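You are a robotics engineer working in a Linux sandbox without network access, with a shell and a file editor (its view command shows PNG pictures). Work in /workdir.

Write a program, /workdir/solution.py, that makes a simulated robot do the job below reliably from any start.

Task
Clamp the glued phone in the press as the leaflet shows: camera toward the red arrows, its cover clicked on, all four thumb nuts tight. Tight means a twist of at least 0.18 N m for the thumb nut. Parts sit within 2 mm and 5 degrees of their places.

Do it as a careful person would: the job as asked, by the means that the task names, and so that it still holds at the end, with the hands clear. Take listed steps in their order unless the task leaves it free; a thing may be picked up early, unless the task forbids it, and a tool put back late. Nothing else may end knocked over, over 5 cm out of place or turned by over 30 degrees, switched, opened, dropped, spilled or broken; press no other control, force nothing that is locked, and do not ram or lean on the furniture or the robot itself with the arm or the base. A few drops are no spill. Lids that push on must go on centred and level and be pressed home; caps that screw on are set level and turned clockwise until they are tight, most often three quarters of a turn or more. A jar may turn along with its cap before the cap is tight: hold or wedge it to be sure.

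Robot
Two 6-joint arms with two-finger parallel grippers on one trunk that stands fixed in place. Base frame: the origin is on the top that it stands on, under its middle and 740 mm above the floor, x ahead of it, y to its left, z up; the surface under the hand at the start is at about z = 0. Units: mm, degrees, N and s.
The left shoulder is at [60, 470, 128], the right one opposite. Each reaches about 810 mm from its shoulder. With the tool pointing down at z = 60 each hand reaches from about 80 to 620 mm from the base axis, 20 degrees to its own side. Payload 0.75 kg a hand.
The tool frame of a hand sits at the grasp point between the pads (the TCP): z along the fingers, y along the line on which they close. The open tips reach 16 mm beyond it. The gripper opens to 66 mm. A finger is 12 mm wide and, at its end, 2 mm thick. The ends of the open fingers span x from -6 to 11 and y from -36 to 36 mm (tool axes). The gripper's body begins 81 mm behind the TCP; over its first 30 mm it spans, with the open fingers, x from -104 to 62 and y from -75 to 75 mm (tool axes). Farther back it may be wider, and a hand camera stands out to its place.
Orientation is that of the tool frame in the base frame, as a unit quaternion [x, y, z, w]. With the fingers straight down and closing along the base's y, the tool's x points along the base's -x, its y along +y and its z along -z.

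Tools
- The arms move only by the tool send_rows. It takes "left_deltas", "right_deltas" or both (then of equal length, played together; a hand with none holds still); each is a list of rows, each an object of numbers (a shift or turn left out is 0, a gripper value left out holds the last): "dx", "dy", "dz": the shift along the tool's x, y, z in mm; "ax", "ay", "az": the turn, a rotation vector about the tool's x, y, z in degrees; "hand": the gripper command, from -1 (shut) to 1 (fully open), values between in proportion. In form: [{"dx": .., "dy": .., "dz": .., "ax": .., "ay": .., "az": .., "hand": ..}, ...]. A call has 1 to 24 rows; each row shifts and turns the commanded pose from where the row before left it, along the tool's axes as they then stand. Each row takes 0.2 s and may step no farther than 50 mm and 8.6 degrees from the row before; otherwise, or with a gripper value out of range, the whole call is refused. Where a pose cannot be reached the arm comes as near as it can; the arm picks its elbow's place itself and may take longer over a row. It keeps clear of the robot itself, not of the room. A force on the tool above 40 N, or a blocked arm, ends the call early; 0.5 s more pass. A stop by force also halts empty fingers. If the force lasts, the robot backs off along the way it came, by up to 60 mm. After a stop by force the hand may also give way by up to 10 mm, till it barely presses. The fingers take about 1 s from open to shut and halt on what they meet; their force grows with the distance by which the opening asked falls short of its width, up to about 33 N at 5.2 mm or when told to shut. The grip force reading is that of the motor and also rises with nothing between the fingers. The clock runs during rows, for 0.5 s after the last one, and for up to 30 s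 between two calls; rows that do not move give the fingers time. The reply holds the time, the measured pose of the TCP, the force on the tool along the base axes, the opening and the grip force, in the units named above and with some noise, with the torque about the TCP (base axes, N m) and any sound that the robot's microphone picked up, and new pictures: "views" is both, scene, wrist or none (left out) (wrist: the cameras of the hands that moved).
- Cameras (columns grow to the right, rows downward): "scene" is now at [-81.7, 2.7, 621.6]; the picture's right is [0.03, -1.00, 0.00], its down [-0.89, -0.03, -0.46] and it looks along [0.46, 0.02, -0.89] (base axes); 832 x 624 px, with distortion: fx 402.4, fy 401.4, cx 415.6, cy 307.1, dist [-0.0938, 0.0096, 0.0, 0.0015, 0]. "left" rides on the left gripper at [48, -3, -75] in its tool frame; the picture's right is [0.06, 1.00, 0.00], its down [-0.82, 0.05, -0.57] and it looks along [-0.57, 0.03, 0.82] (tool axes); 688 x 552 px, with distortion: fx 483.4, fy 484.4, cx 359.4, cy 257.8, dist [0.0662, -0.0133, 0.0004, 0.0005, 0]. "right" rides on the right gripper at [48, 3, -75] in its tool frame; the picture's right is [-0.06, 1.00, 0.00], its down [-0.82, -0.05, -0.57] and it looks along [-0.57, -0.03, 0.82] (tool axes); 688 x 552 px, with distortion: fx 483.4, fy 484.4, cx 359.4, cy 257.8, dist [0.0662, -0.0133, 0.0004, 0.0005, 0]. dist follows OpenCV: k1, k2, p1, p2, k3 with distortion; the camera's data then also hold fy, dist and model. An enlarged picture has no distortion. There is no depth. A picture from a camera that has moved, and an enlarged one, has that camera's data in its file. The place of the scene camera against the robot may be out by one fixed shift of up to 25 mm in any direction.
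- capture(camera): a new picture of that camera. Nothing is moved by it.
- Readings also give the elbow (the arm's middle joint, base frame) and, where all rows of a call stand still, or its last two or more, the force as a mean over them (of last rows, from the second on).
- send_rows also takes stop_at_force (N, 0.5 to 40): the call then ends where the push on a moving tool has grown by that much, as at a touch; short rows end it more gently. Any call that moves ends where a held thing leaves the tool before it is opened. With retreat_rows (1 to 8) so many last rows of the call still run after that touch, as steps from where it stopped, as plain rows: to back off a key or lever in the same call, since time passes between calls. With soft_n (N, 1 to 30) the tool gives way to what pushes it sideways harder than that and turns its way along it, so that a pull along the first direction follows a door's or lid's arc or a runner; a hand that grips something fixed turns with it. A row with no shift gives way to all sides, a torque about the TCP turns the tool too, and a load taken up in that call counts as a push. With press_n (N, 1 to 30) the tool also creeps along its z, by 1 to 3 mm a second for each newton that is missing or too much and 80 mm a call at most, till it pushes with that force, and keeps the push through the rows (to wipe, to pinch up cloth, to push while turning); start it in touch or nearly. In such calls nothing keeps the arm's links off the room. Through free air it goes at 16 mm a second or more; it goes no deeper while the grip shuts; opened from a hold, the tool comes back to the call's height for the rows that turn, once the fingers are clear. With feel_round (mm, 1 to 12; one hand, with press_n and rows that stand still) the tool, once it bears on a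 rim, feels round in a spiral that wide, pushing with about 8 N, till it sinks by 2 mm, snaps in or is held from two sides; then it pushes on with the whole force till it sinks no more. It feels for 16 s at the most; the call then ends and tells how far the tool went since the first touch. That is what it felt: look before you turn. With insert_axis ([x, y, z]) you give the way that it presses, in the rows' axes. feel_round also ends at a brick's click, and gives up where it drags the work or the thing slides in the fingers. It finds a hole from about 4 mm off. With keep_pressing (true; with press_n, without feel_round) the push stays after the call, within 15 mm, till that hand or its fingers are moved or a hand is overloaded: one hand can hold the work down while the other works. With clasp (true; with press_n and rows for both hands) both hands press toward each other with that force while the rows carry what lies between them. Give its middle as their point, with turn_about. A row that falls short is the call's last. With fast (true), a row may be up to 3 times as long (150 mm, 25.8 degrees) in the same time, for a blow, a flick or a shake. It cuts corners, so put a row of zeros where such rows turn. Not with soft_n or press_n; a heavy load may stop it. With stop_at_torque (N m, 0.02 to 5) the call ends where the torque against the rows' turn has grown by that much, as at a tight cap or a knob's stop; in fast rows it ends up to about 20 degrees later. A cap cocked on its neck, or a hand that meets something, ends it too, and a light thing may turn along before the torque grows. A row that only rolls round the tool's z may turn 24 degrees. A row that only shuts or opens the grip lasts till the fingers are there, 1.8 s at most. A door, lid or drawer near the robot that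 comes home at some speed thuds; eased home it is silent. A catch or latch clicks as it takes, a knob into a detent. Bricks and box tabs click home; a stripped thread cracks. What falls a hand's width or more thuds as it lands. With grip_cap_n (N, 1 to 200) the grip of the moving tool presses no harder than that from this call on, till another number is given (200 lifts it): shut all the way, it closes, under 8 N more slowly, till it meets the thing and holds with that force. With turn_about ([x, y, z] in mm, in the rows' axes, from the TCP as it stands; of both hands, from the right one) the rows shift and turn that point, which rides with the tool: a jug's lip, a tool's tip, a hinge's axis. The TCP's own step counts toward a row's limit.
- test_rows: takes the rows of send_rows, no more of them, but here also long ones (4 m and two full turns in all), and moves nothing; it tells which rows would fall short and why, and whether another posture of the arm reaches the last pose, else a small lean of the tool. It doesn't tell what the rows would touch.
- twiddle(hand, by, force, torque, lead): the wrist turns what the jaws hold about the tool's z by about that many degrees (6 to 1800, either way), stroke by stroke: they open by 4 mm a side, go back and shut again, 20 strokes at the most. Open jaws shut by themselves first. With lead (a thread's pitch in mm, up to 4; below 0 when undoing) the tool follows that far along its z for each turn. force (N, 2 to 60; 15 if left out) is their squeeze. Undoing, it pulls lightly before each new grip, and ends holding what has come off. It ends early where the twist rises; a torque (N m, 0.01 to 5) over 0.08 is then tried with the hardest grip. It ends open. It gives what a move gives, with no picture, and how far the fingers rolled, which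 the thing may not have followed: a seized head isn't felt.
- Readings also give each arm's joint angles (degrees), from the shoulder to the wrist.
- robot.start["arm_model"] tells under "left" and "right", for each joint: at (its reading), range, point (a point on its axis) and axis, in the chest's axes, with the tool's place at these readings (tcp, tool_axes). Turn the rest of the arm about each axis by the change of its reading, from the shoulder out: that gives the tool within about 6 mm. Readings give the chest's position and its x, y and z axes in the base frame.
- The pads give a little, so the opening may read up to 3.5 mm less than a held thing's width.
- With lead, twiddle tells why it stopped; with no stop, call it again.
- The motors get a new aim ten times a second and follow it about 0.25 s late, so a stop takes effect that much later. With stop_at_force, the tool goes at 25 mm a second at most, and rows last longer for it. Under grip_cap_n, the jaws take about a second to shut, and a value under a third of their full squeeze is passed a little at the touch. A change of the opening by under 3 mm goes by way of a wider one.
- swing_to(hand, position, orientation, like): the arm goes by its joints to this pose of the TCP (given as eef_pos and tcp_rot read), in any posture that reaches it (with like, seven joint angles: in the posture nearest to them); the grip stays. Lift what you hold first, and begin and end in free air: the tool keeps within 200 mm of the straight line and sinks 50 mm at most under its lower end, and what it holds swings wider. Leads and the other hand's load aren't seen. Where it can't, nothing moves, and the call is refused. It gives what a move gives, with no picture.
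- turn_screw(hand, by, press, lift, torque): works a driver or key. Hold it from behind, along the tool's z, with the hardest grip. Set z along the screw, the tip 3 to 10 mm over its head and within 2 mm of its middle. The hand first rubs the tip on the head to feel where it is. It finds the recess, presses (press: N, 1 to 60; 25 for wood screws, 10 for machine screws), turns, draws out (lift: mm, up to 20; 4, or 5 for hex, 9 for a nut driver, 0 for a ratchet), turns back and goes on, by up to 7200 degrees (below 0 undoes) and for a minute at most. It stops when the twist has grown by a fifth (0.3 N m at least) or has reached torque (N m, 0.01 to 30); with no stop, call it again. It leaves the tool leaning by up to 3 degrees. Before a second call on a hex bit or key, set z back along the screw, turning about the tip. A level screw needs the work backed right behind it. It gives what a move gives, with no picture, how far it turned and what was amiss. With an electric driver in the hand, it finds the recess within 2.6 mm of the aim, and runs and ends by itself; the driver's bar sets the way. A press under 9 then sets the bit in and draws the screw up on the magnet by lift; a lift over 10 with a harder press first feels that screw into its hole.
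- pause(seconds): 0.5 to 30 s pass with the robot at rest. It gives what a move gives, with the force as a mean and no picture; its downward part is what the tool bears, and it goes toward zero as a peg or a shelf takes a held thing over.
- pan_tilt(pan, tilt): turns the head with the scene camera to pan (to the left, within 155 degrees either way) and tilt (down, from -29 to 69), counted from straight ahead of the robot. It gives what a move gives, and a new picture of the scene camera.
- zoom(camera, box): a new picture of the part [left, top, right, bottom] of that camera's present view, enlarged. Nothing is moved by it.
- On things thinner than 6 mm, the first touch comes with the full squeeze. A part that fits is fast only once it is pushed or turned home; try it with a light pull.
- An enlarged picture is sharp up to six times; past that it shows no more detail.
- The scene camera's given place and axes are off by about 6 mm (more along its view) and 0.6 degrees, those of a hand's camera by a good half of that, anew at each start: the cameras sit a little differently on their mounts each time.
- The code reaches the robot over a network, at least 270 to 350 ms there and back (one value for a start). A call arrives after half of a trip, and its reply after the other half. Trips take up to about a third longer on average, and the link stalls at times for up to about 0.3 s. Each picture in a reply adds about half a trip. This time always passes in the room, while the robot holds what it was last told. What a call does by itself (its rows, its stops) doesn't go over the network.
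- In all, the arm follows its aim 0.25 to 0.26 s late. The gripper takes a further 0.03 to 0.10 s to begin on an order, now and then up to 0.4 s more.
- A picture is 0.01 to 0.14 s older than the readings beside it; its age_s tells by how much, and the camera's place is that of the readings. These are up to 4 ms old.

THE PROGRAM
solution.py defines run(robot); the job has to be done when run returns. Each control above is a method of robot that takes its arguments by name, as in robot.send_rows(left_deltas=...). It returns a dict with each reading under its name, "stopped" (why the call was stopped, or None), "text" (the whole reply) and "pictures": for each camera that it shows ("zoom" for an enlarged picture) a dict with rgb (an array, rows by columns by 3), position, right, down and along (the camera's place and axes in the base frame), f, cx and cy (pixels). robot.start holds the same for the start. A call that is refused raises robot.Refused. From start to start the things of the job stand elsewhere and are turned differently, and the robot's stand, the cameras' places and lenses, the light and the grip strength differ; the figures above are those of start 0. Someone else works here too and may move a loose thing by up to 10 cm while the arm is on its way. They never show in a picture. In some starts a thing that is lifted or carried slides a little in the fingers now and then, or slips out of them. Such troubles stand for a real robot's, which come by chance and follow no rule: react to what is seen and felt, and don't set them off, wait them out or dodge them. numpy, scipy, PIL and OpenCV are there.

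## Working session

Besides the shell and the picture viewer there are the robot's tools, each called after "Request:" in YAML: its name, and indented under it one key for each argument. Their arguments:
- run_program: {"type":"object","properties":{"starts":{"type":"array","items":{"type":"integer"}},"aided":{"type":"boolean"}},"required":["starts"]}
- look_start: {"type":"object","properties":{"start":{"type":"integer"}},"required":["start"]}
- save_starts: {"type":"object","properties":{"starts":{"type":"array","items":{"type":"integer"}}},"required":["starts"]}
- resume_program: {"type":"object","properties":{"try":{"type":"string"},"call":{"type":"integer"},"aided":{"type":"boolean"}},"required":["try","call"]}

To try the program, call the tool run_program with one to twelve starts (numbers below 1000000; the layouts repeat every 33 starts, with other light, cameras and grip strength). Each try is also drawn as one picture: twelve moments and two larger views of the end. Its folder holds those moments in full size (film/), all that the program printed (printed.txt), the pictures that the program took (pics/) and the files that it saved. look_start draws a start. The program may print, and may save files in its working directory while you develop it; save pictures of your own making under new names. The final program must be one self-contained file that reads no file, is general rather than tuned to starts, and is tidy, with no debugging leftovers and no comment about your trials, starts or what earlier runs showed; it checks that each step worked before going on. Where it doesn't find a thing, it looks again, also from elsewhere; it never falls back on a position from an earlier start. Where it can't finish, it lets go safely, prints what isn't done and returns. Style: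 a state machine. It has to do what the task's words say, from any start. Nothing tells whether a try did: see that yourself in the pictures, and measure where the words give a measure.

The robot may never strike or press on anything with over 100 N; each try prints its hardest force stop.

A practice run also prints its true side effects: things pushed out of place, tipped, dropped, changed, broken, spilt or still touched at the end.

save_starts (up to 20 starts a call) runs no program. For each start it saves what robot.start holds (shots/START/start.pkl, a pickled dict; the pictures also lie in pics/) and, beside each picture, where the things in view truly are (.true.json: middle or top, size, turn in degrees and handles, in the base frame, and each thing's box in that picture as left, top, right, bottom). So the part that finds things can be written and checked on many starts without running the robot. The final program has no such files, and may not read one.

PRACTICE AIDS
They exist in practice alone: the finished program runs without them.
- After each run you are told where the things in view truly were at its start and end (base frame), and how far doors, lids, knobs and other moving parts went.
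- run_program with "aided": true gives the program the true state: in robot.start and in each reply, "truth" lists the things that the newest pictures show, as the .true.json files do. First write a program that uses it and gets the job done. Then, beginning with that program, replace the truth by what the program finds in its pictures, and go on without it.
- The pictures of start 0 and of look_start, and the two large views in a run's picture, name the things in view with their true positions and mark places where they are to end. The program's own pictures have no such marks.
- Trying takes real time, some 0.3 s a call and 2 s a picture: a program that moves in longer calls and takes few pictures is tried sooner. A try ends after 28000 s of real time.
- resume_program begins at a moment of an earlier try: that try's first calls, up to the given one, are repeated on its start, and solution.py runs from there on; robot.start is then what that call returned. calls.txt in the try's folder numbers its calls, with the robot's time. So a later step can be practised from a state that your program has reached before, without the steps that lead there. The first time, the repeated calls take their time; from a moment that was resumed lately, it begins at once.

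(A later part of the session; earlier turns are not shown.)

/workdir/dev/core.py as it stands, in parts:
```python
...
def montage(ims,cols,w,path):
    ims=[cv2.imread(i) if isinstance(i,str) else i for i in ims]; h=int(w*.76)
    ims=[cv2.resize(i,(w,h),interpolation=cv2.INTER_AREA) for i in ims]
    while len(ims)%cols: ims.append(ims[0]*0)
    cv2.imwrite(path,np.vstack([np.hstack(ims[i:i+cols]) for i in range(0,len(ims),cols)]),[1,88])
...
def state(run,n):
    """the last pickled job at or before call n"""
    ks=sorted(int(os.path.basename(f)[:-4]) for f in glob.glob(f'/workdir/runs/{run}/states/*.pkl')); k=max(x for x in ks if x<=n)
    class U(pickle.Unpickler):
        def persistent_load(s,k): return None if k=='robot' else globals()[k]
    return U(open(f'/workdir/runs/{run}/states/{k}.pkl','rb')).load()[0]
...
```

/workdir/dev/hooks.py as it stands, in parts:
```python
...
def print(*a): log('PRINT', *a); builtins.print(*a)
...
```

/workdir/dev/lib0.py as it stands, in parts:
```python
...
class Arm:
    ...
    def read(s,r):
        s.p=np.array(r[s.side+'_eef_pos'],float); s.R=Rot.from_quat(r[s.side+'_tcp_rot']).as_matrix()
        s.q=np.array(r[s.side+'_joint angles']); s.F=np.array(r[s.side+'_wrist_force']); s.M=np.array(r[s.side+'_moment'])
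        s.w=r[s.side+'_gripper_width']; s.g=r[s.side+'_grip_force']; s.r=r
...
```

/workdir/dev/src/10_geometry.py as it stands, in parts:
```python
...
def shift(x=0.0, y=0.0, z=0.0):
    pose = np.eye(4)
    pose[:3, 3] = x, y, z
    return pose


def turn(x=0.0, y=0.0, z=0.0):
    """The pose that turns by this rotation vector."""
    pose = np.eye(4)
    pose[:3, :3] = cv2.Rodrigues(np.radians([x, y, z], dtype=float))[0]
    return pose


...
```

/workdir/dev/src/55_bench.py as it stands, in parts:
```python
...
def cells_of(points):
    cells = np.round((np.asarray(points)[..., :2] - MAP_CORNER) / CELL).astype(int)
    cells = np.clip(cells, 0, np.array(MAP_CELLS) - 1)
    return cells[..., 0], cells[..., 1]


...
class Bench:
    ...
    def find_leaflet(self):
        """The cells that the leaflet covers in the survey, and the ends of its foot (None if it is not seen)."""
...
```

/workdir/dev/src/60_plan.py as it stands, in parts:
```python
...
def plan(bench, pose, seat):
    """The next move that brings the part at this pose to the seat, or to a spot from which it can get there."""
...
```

```bash
cd /workdir; for r in 52 34 35 56; do echo "## $r"; grep -E "^\[[0-9]+ [0-9]+s\] +(== (search|fetch nut|recover|run_down)|PRINT|INVERT|fit take_hold)" runs/026_start$r/log.txt | awk '/INVERT True/{p=1} /run_down/{p=0} p' | sed -E 's/ +/ /g; s/ [0-9]+s\]/]/' | cut -c1-120 | head -24; done
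```

```text
## 52
[375] INVERT True
[376] == fetch nut left from [457.59 71.14 17.26] t0 to [80.00 70.00 12.55] lean 40 cost 13.0 relay
[379] fit take_hold 0.95 [ 0.34 0.34 -0.28 0.11 0.05 3.09]
[398] == fetch nut left from [80.68 67.97 13.22] t85 to [150.00 -60.00 12.55] lean 90 cost 7.7 relay
[400] fit take_hold 0.83 [-0.69 0.54 0.33 6.23 0.29 1.17]
[418] == fetch nut left from [89.01 5.64 11.00] t0 to [80.00 70.00 12.55] lean 46 cost 11.9 relay
[421] fit take_hold 0.95 [ 0.18 -0.06 0.63 -0.16 0.06 -0.40]
[447] == fetch nut right from [439.95 1.15 17.24] t0 to [ 90.00 -70.00 12.55] lean 46 cost 11.8 relay
[449] fit take_hold 0.94 [-0.01 -0.87 -0.44 0.40 -0.44 -0.33]
[470] == fetch nut right from [80.87 72.04 12.57] t90 to [150.00 0.00 7.00] lean 40 cost 5.6 relay
[473] fit take_hold 0.85 [ 0.25 0.26 0.30 1.53 -0.51 -0.20]
[485] INVERT False
[491] == fetch nut left from [154.59 -58.77 12.61] t90 to [120.00 50.00 12.55] lean 90 cost 8.2 relay
[493] fit take_hold 0.94 [-0.15 -0.86 0.24 2.56 2.68 0.37]
[513] == fetch nut left from [117.80 53.71 12.68] t90 to [150.00 -60.00 7.00] lean 40 cost 5.3 relay
[516] fit take_hold 0.83 [ 0.97 0.63 -0.14 -2.24 -0.47 0.04]
[537] == fetch nut left from [150.54 -60.45 7.00] t0 to [276.41 72.46 66.00] lean 0 cost 0.7 seat
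[539] fit take_hold 0.84 [ 0.11 -0.68 -0.56 0.87 0.42 -2.78]
[565] == fetch nut right from [ 274.70 -118.40 13.21] t0 to [150.00 -60.00 7.00] lean 0 cost 0.1 relay
[567] fit take_hold 0.96 [-0.26 -0.22 0.07 -0.09 -0.04 -0.86]
[584] == fetch nut left from [151.39 -58.92 7.00] t0 to [346.38 72.40 66.00] lean 0 cost 0.8 seat
[586] fit take_hold 0.84 [ 0.02 -0.68 -0.77 0.65 0.05 0.20]
[605] == fetch nut right from [ 95.71 -69.21 12.55] t90 to [150.00 -60.00 7.00] lean 45 cost 5.5 relay
[609] fit take_hold 0.93 [-1.09 0.23 0.58 -1.99 -1.94 0.38]
## 34
[342] INVERT True
[343] == fetch nut right from [431.29 8.03 17.24] t0 to [ 90.00 -70.00 12.55] lean 46 cost 11.8 relay
[345] fit take_hold 0.93 [-0.47 -1.75 -0.38 0.22 -0.19 0.01]
[362] == fetch nut left from [151.81 -67.67 11.00] t0 to [150.00 120.00 12.55] lean 46 cost 11.7 relay
[365] fit take_hold 0.97 [ 0.08 0.06 1.18 -0.13 -0.03 0.98]
[384] == fetch nut left from [ 90.15 -70.34 12.54] t90 to [150.00 -60.00 7.00] lean 40 cost 5.0 relay
[387] fit take_hold 0.75 [ 0.35 -0.66 0.70 -2.15 -1.41 -0.13]
[400] INVERT False
[405] == fetch nut right from [151.01 -58.37 7.00] t0 to [ 90.00 -70.00 12.55] lean 46 cost 12.3 relay
[407] fit take_hold 0.99 [-1.22 0.31 0.55 -0.19 0.16 1.35]
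[430] == fetch nut right from [ 100.45 -221.80 7.00] t0 to [276.08 69.04 66.00] lean 12 cost 2.5 seat
[433] fit take_hold 0.99 [-0.68 0.26 -0.44 0.38 -0.14 -0.84]
[454] == fetch nut right from [ 92.53 -67.48 12.84] t85 to [140.00 -30.00 12.55] lean 90 cost 6.0 relay
[456] fit take_hold 0.63 [ 0.69 1.05 -1.75 0.57 -5.39 1.04]
[456] PRINT Setback in fetch: the nut does not lie as it was seen.
[456] == recover nut right from [ 92.53 -67.48 12.84] t85 to [140.00 -30.00 12.55] lean 90 cost 6.0 relay
[463] == fetch nut right from [ 92.53 -67.48 12.85] t85 to [140.00 -30.00 12.55] lean 90 cost 8.2 relay
[467] fit take_hold 0.59 [ 1.17 0.79 0.03 4.37 -3.92 0.49]
[467] PRINT Setback in fetch: the nut does not lie as it was seen.
[467] == recover nut right from [ 92.53 -67.48 12.85] t85 to [140.00 -30.00 12.55] lean 90 cost 8.2 relay
[474] == search 
[477] == fetch nut left from [154.06 119.79 12.54] t89 to [140.00 -30.00 7.00] lean 45 cost 6.3 relay
[481] fit take_hold 0.94 [-0.76 -0.47 -0.00 -2.70 -0.06 -0.07]
[498] == search 
## 35
[376] INVERT True
[377] == fetch nut right from [141.30 174.07 11.11] t0 to [140.00 30.00 12.55] lean 40 cost 12.5 relay
[379] fit take_hold 0.85 [ 0.14 0.09 0.63 0.82 -0.36 0.30]
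[400] == fetch nut right from [353.43 -70.87 17.18] t0 to [110.00 -60.00 12.55] lean 46 cost 11.9 relay
[403] fit take_hold 0.89 [ 0.53 -0.61 0.38 0.56 -0.02 -0.58]
[426] == fetch nut left from [114.83 -62.30 12.50] t90 to [150.00 -20.00 7.00] lean 40 cost 6.9 relay
[429] fit take_hold 0.70 [ 0.09 -1.12 0.73 -2.75 -1.76 -0.31]
[442] INVERT False
[448] == fetch nut left from [197.71 -98.92 13.13] t0 to [277.82 72.59 66.00] lean 12 cost 2.0 seat
[450] fit take_hold 0.77 [-0.15 -2.27 -0.41 0.35 0.40 0.58]
[469] == fetch nut left from [140.68 36.40 12.57] t90 to [100.00 0.00 12.55] lean 90 cost 7.7 relay
[471] fit take_hold 0.68 [-0.36 -0.70 1.05 4.27 -4.37 0.02]
[488] == fetch nut left from [98.94 2.06 12.64] t90 to [150.00 40.00 7.00] lean 40 cost 6.8 relay
[491] fit take_hold 0.74 [ 0.50 -0.90 1.20 -1.12 0.73 0.05]
[511] == fetch nut left from [147.80 45.27 7.00] t0 to [347.49 72.31 66.00] lean 0 cost 0.1 seat
[513] fit take_hold 0.79 [-0.42 -1.41 -0.72 0.48 0.25 -0.98]
[533] == fetch nut right from [150.82 -18.40 7.00] t0 to [130.00 -70.00 12.55] lean 46 cost 12.3 relay
[536] fit take_hold 0.88 [ 0.17 -0.48 -0.01 -0.18 -0.09 0.42]
[559] == fetch nut right from [ 292.07 -134.79 13.40] t0 to [347.34 -23.69 66.00] lean 0 cost 0.8 seat
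[561] fit take_hold 0.83 [ 0.10 -0.18 -0.04 0.02 0.36 0.01]
[584] == fetch nut left from [129.45 -68.79 13.06] t90 to [120.00 -10.00 7.00] lean 40 cost 5.0 relay
[587] fit take_hold 0.72 [ 1.34 -0.74 0.71 -0.36 1.03 -0.31]
[609] == fetch nut right from [123.79 -5.26 7.00] t0 to [277.37 -23.58 66.00] lean 0 cost 0.0 seat
[611] fit take_hold 0.83 [ 0.09 0.20 0.54 0.41 -0.07 -2.08]
## 56
[385] INVERT True
[386] == fetch nut right from [146.85 129.54 11.10] t0 to [130.00 40.00 12.55] lean 40 cost 12.4 relay
[388] fit take_hold 0.87 [ 0.61 -0.82 -0.58 -0.02 0.01 -1.48]
[408] == fetch nut right from [435.66 84.04 17.24] t0 to [100.00 -70.00 12.55] lean 46 cost 12.1 relay
[410] fit take_hold 0.90 [ 1.46 0.56 0.90 1.01 -0.52 -0.08]
[428] == fetch nut left from [130.10 42.05 12.56] t90 to [120.00 -10.00 7.00] lean 45 cost 6.9 relay
[432] fit take_hold 0.83 [-2.37 -3.06 1.73 1.39 -1.06 -0.15]
[448] INVERT False
[453] == fetch nut left from [124.03 -8.75 7.00] t0 to [120.00 50.00 12.55] lean 46 cost 12.3 relay
[456] fit take_hold 0.85 [-1.41 -1.98 0.84 -0.13 -0.02 -2.08]
[479] == fetch nut right from [121.85 51.62 12.68] t90 to [150.00 0.00 7.00] lean 40 cost 5.4 relay
[482] fit take_hold 0.92 [ 0.64 -0.70 -0.39 5.56 -1.72 0.15]
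[498] == fetch nut left from [149.54 1.60 7.01] t0 to [279.45 74.30 66.00] lean 0 cost 0.0 seat
[500] fit take_hold 0.84 [-0.37 -2.21 -0.57 1.06 0.75 0.99]
[518] == fetch nut left from [104.68 -66.37 12.98] t89 to [150.00 -40.00 12.55] lean 90 cost 8.8 relay
[520] fit take_hold 0.92 [-0.09 -2.32 1.60 -6.29 -4.87 0.03]
[541] == fetch nut right from [ 63.09 -144.54 7.00] t0 to [150.00 20.00 7.00] lean 0 cost 0.0 relay
[544] fit take_hold 0.83 [ 0.28 -1.35 -0.05 -0.05 -0.08 -1.21]
[562] == fetch nut left from [149.83 20.17 7.04] t0 to [349.41 73.24 66.00] lean 0 cost 0.1 seat
[564] fit take_hold 0.85 [-0.03 -2.45 -0.23 0.29 0.24 1.92]
[580] == fetch nut right from [ 184.62 -199.70 10.26] t34 to [150.00 20.00 7.00] lean 0 cost 1.5 relay
[582] fit take_hold 0.79 [ 4.85 -1.45 -2.17 -6.07 -2.37 0.11]
[599] == fetch nut right from [150.18 19.17 7.04] t0 to [348.00 -22.74 66.00] lean 0 cost 0.7 seat
[601] fit take_hold 0.91 [-0.12 -0.79 -0.04 0.07 -0.10 -0.65]
```

```bash
cd /workdir; for r in 39 54 44; do awk '/VERIFY/{p=1} p' runs/026_start$r/log.txt | grep -E "inspect nut|VERIFIED" | sed -E 's/ +/ /g; s/inspect nut \[[^]]*\]//; s/tilt.*//' | tr '\n' ' '; echo; done; grep -E "^\[[0-9]+ [0-9]+s\] +(== (search|fetch nut|recover|run_down)|PRINT|INVERT|fit take_hold|look_in_hand)" runs/026_start52/log.txt | awk -F'[[ ]' '$2>=600 && $2<=760' | sed -E 's/ +/ /g; s/ [0-9]+s\]/]/' | cut -c1-160 | head -24; ls runs/026_start52/dbg | awk -F_ '$1>=645 && $1<=680 {print $1"_"$3}' | uniq -c | tr '\n' ' '
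```

```text
[767 1684s]  TRUE [275.0, 124.0, 66.0] yaw 170.0  [788 1715s]  TRUE [275.0, 124.0, 66.0] yaw 166.0  [788 1715s] VERIFIED [0.00 0.05 0.32] [790 1719s]  TRUE [344.0, 27.0, 66.0] yaw -59.0  [810 1749s]  TRUE [344.0, 27.0, 66.0] yaw -60.0  [810 1749s] VERIFIED [0.00 0.10 0.43] [812 1752s]  TRUE [276.0, 124.0, 66.0] yaw 166.0  [827 1774s]  TRUE [276.0, 124.0, 66.0] yaw 166.0  [827 1774s] VERIFIED [0.00 0.42] [829 1777s]  TRUE [344.0, 27.0, 66.0] yaw -60.0  [853 1813s]  TRUE [344.0, 27.0, 66.0] yaw -60.0  [853 1813s] VERIFIED [0.00 0.21 0.38] 
[713 1550s]  TRUE [274.0, 30.0, 66.0] yaw -6.0  [728 1572s]  TRUE [274.0, 30.0, 66.0] yaw -6.0  [728 1572s] VERIFIED [0.00 0.52] [730 1575s]  TRUE [344.0, 29.0, 66.0] yaw 8.0  [742 1593s]  TRUE [344.0, 29.0, 66.0] yaw 7.0  [742 1593s] VERIFIED [0.00 0.44] [744 1596s]  TRUE [344.0, 29.0, 66.0] yaw 7.0  [767 1632s]  TRUE [344.0, 28.0, 66.0] yaw 6.0  [767 1632s] VERIFIED [0.00 0.30 0.42] [769 1635s]  TRUE [274.0, 30.0, 66.0] yaw -6.0  [785 1659s]  TRUE [274.0, 29.0, 66.0] yaw -8.0  [785 1659s] VERIFIED [0.00 0.47] 
[737 1574s]  TRUE [345.0, 72.0, 66.0] yaw 164.0  [756 1601s]  TRUE [345.0, 71.0, 66.0] yaw 164.0  [756 1601s] VERIFIED [0.00 0.35] [761 1610s]  TRUE [345.0, 71.0, 66.0] yaw 164.0  
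[605] == fetch nut right from [ 95.71 -69.21 12.55] t90 to [150.00 -60.00 7.00] lean 45 cost 5.5 relay
[609] fit take_hold 0.93 [-1.09 0.23 0.58 -1.99 -1.94 0.38]
[618] look_in_hand True [ 1.33 -0.21 -0.73 0.27 0.42 0.39] w 23.2 est [148.88 -58.68 26.68] TRUE [275.0, 73.0, 72.0] yaw 36.0 tilt 0
[627] == fetch nut right from [150.15 -59.26 7.00] t0 to [346.14 -23.42 66.00] lean 0 cost 0.7 seat
[629] fit take_hold 0.96 [-0.44 0.46 0.35 0.22 -0.02 1.51]
[635] look_in_hand True [ 0.33 -0.13 -0.28 -0.24 -0.23 -0.11] w 23.4 est [343.18 -22.64 87.71] TRUE [345.0, 73.0, 72.0] yaw -98.0 tilt 0
[637] look_in_hand True [ 0.33 -0.13 -0.27 -0.22 -0.20 -0.11] w 23.4 est [344.85 -23.18 88.24] TRUE [345.0, 73.0, 72.0] yaw -98.0 tilt 0
[654] == search 
[696] PRINT Setback in search: no nut that can be taken is to be seen.
[696] == recover 
[707] == search 
[749] PRINT Setback in search: no nut that can be taken is to be seen.
[749] == recover 
[752] == search 
      1 0645_look       1 0645_locate.jpg       2 0647_<genexpr>.jpg      20 0648_<genexpr>.jpg      44 0649_<genexpr>.jpg      20 0650_<genexpr>.jpg      20 0651_<genexpr>.jpg      20 0652_<genexpr>.jpg      44 0653_<genexpr>.jpg      20 0654_<genexpr>.jpg      20 0657_<genexpr>.jpg      44 0658_<genexpr>.jpg      44 0659_<genexpr>.jpg      44 0660_<genexpr>.jpg      20 0661_<genexpr>.jpg      20 0662_<genexpr>.jpg      20 0663_<genexpr>.jpg      20 0664_<genexpr>.jpg      20 0668_<genexpr>.jpg      20 0680_<genexpr>.jpg 
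```

View /workdir/runs/026_start52/film.png

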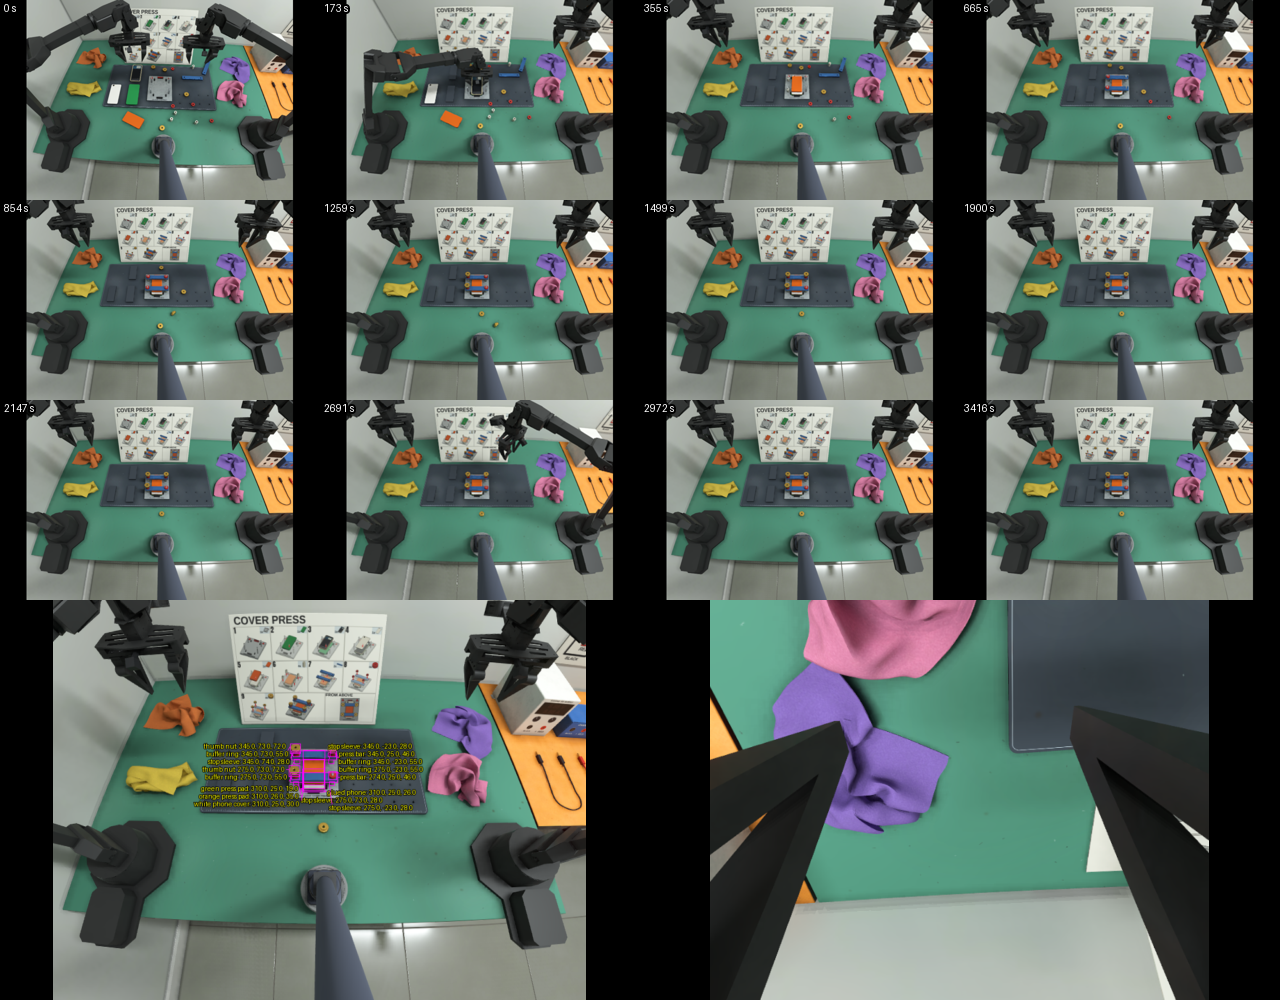

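```bash
cd /workdir
python3 - <<'E'
exec(open('dev/core.py').read())
d='runs/026_start52/dbg/'
f=sorted(glob.glob(d+'0647_*'))+sorted(glob.glob(d+'0657_*'))[:2]+sorted(glob.glob('runs/026_start34/dbg/0456_*'))+sorted(glob.glob('runs/026_start34/dbg/0467_*take*'))
print(f); montage(f,4,380,'tmp/m.jpg')
E
grep "calibrate \[" runs/026_start52/log.txt; ls runs/025_start14/states | wc -l
cat > tmp/t41.py <<'E'
exec(open('/workdir/dev/core.py').read())
for run in sys.argv[1:]:
    job=state(run,700); b=job.bench; b.paper,foot=b.find_leaflet(); seat=job.steps[-1][3]; del b.seated[seat]; b.failures=[]
    print(run,b.press[:2,3],b.rig.arms[0].offsets,b.rig.arms[1].offsets)
    for x in (100,150,220,430):
        line=f'{x}:'
        for y in (200,100,0,-100,-200,-300):
            t=time.time(); pose=shift(x,y,b.ground[cells_of([x,y])]+7)@turn(y=180); m=plan(b,pose,seat)
            line+=f'  {"NONE" if m is None else m.arm.side[0]+str(m.lean)+str(m.target[:2,3].astype(int))} {time.time()-t:.0f}s'
        print(line,flush=True)
E
timeout 550 python3 tmp/t41.py 025_start3 025_start8 025_start29
```

```text
['runs/026_start52/dbg/0647_553_<genexpr>.jpg', 'runs/026_start52/dbg/0647_554_<genexpr>.jpg', 'runs/026_start52/dbg/0657_743_<genexpr>.jpg', 'runs/026_start52/dbg/0657_744_<genexpr>.jpg', 'runs/026_start34/dbg/0456_306_take_hold.jpg', 'runs/026_start34/dbg/0456_307_<genexpr>.jpg', 'runs/026_start34/dbg/0456_308_<genexpr>.jpg', 'runs/026_start34/dbg/0467_354_take_hold.jpg']
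[26 55s]    calibrate [307.69  22.44  16.00] -0.21 n 9 rms [0.29 0.28 0.32 0.08 0.09 0.03]
[45 100s]    calibrate [311.04  24.60  16.00] 0.20 n 18 rms [0.21 0.26 0.40 0.07 0.10 0.05]
7Traceback (most recent call last):
  File "/workdir/tmp/t41.py", line 3, in <module>
    job=state(run,700); b=job.bench; b.paper,foot=b.find_leaflet(); seat=job.steps[-1][3]; del b.seated[seat]; b.failures=[]
                                                                                               ~~~~~~~~^^^^^^
KeyError: <__main__.Seat object at 0x7fb3dfd11ff0>
```

View /workdir/tmp/m.jpg

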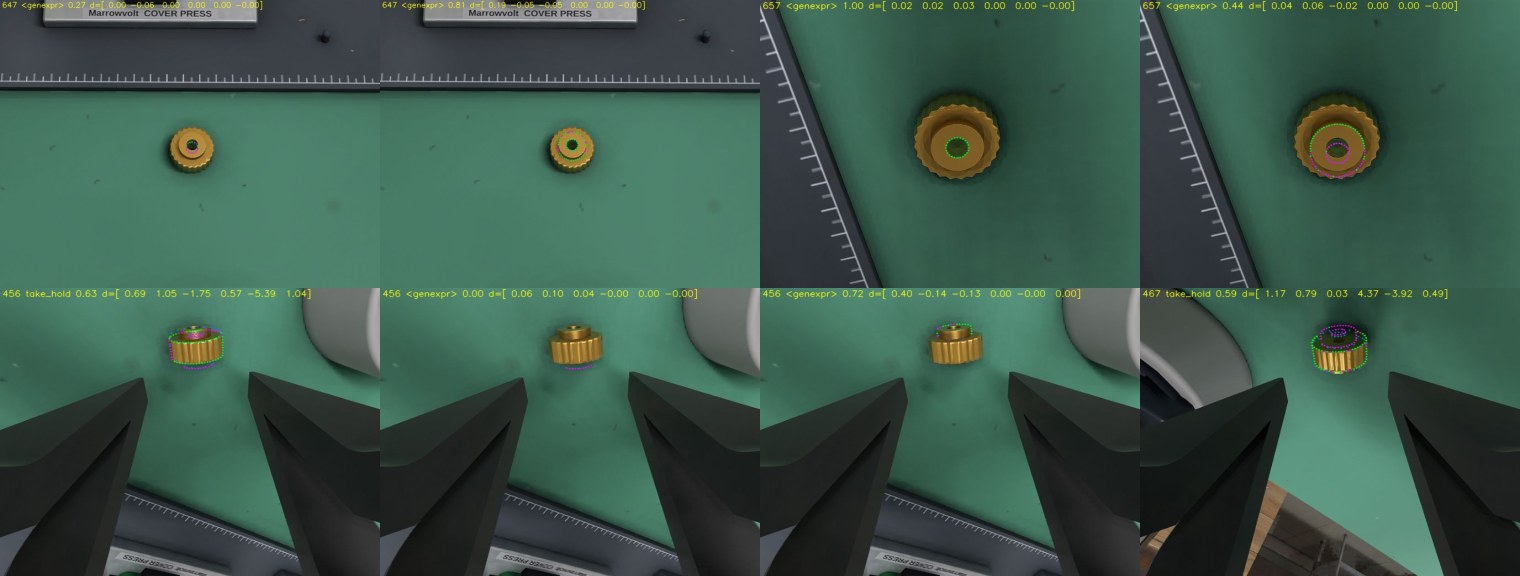

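```bash
cd /workdir && ls dev dev/src runs | head -100 && wc -l dev/src/*.py
```

```text
dev:
a1.py
ba.py
ba2.py
build.py
cal.py
cases.py
core.py
e1.py
e2.py
e3.py
e4.py
e5.py
ed.py
fing.py
hooks.py
kin.py
lg.sh
lib0.py
lib1.py
nuts.py
plot.py
resume.txt
src
src_020
src_021
src_022
src_025
src_026
vis0.py
wrap.py
x1.py
x2.py
x3.py
x4.py
x5.py
x6.py
x7.py
x8.py
xs.py

dev/src:
00_head.py
10_geometry.py
20_vision.py
30_models.py
40_arm.py
50_calib.py
55_bench.py
60_plan.py
70_job.py

runs:
003_start0
004_start0
005_start1
005_start4
005_start6
006_start1
006_start2
007_start1
008_start1
009_start0
009_start10
009_start5
009_start6
010_start10
011_start10
011_start11
011_start12
011_start15
011_start18
011_start19
011_start21
011_start24
011_start28
011_start4
011_start5
011_start7
012_start0
013_start0
014_start0
015_start0
016_start0
016_start10
016_start12
017_start0
017_start12
017_start2
018_start2
019_start2
020_start0
020_start10
020_start12
020_start5
021_start0
021_start10
021_start12
021_start18
021_start24
   11 dev/src/00_head.py
   90 dev/src/10_geometry.py
  249 dev/src/20_vision.py
  141 dev/src/30_models.py
  346 dev/src/40_arm.py
   75 dev/src/50_calib.py
  370 dev/src/55_bench.py
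  192 dev/src/60_plan.py
  460 dev/src/70_job.py
 1934 total
```

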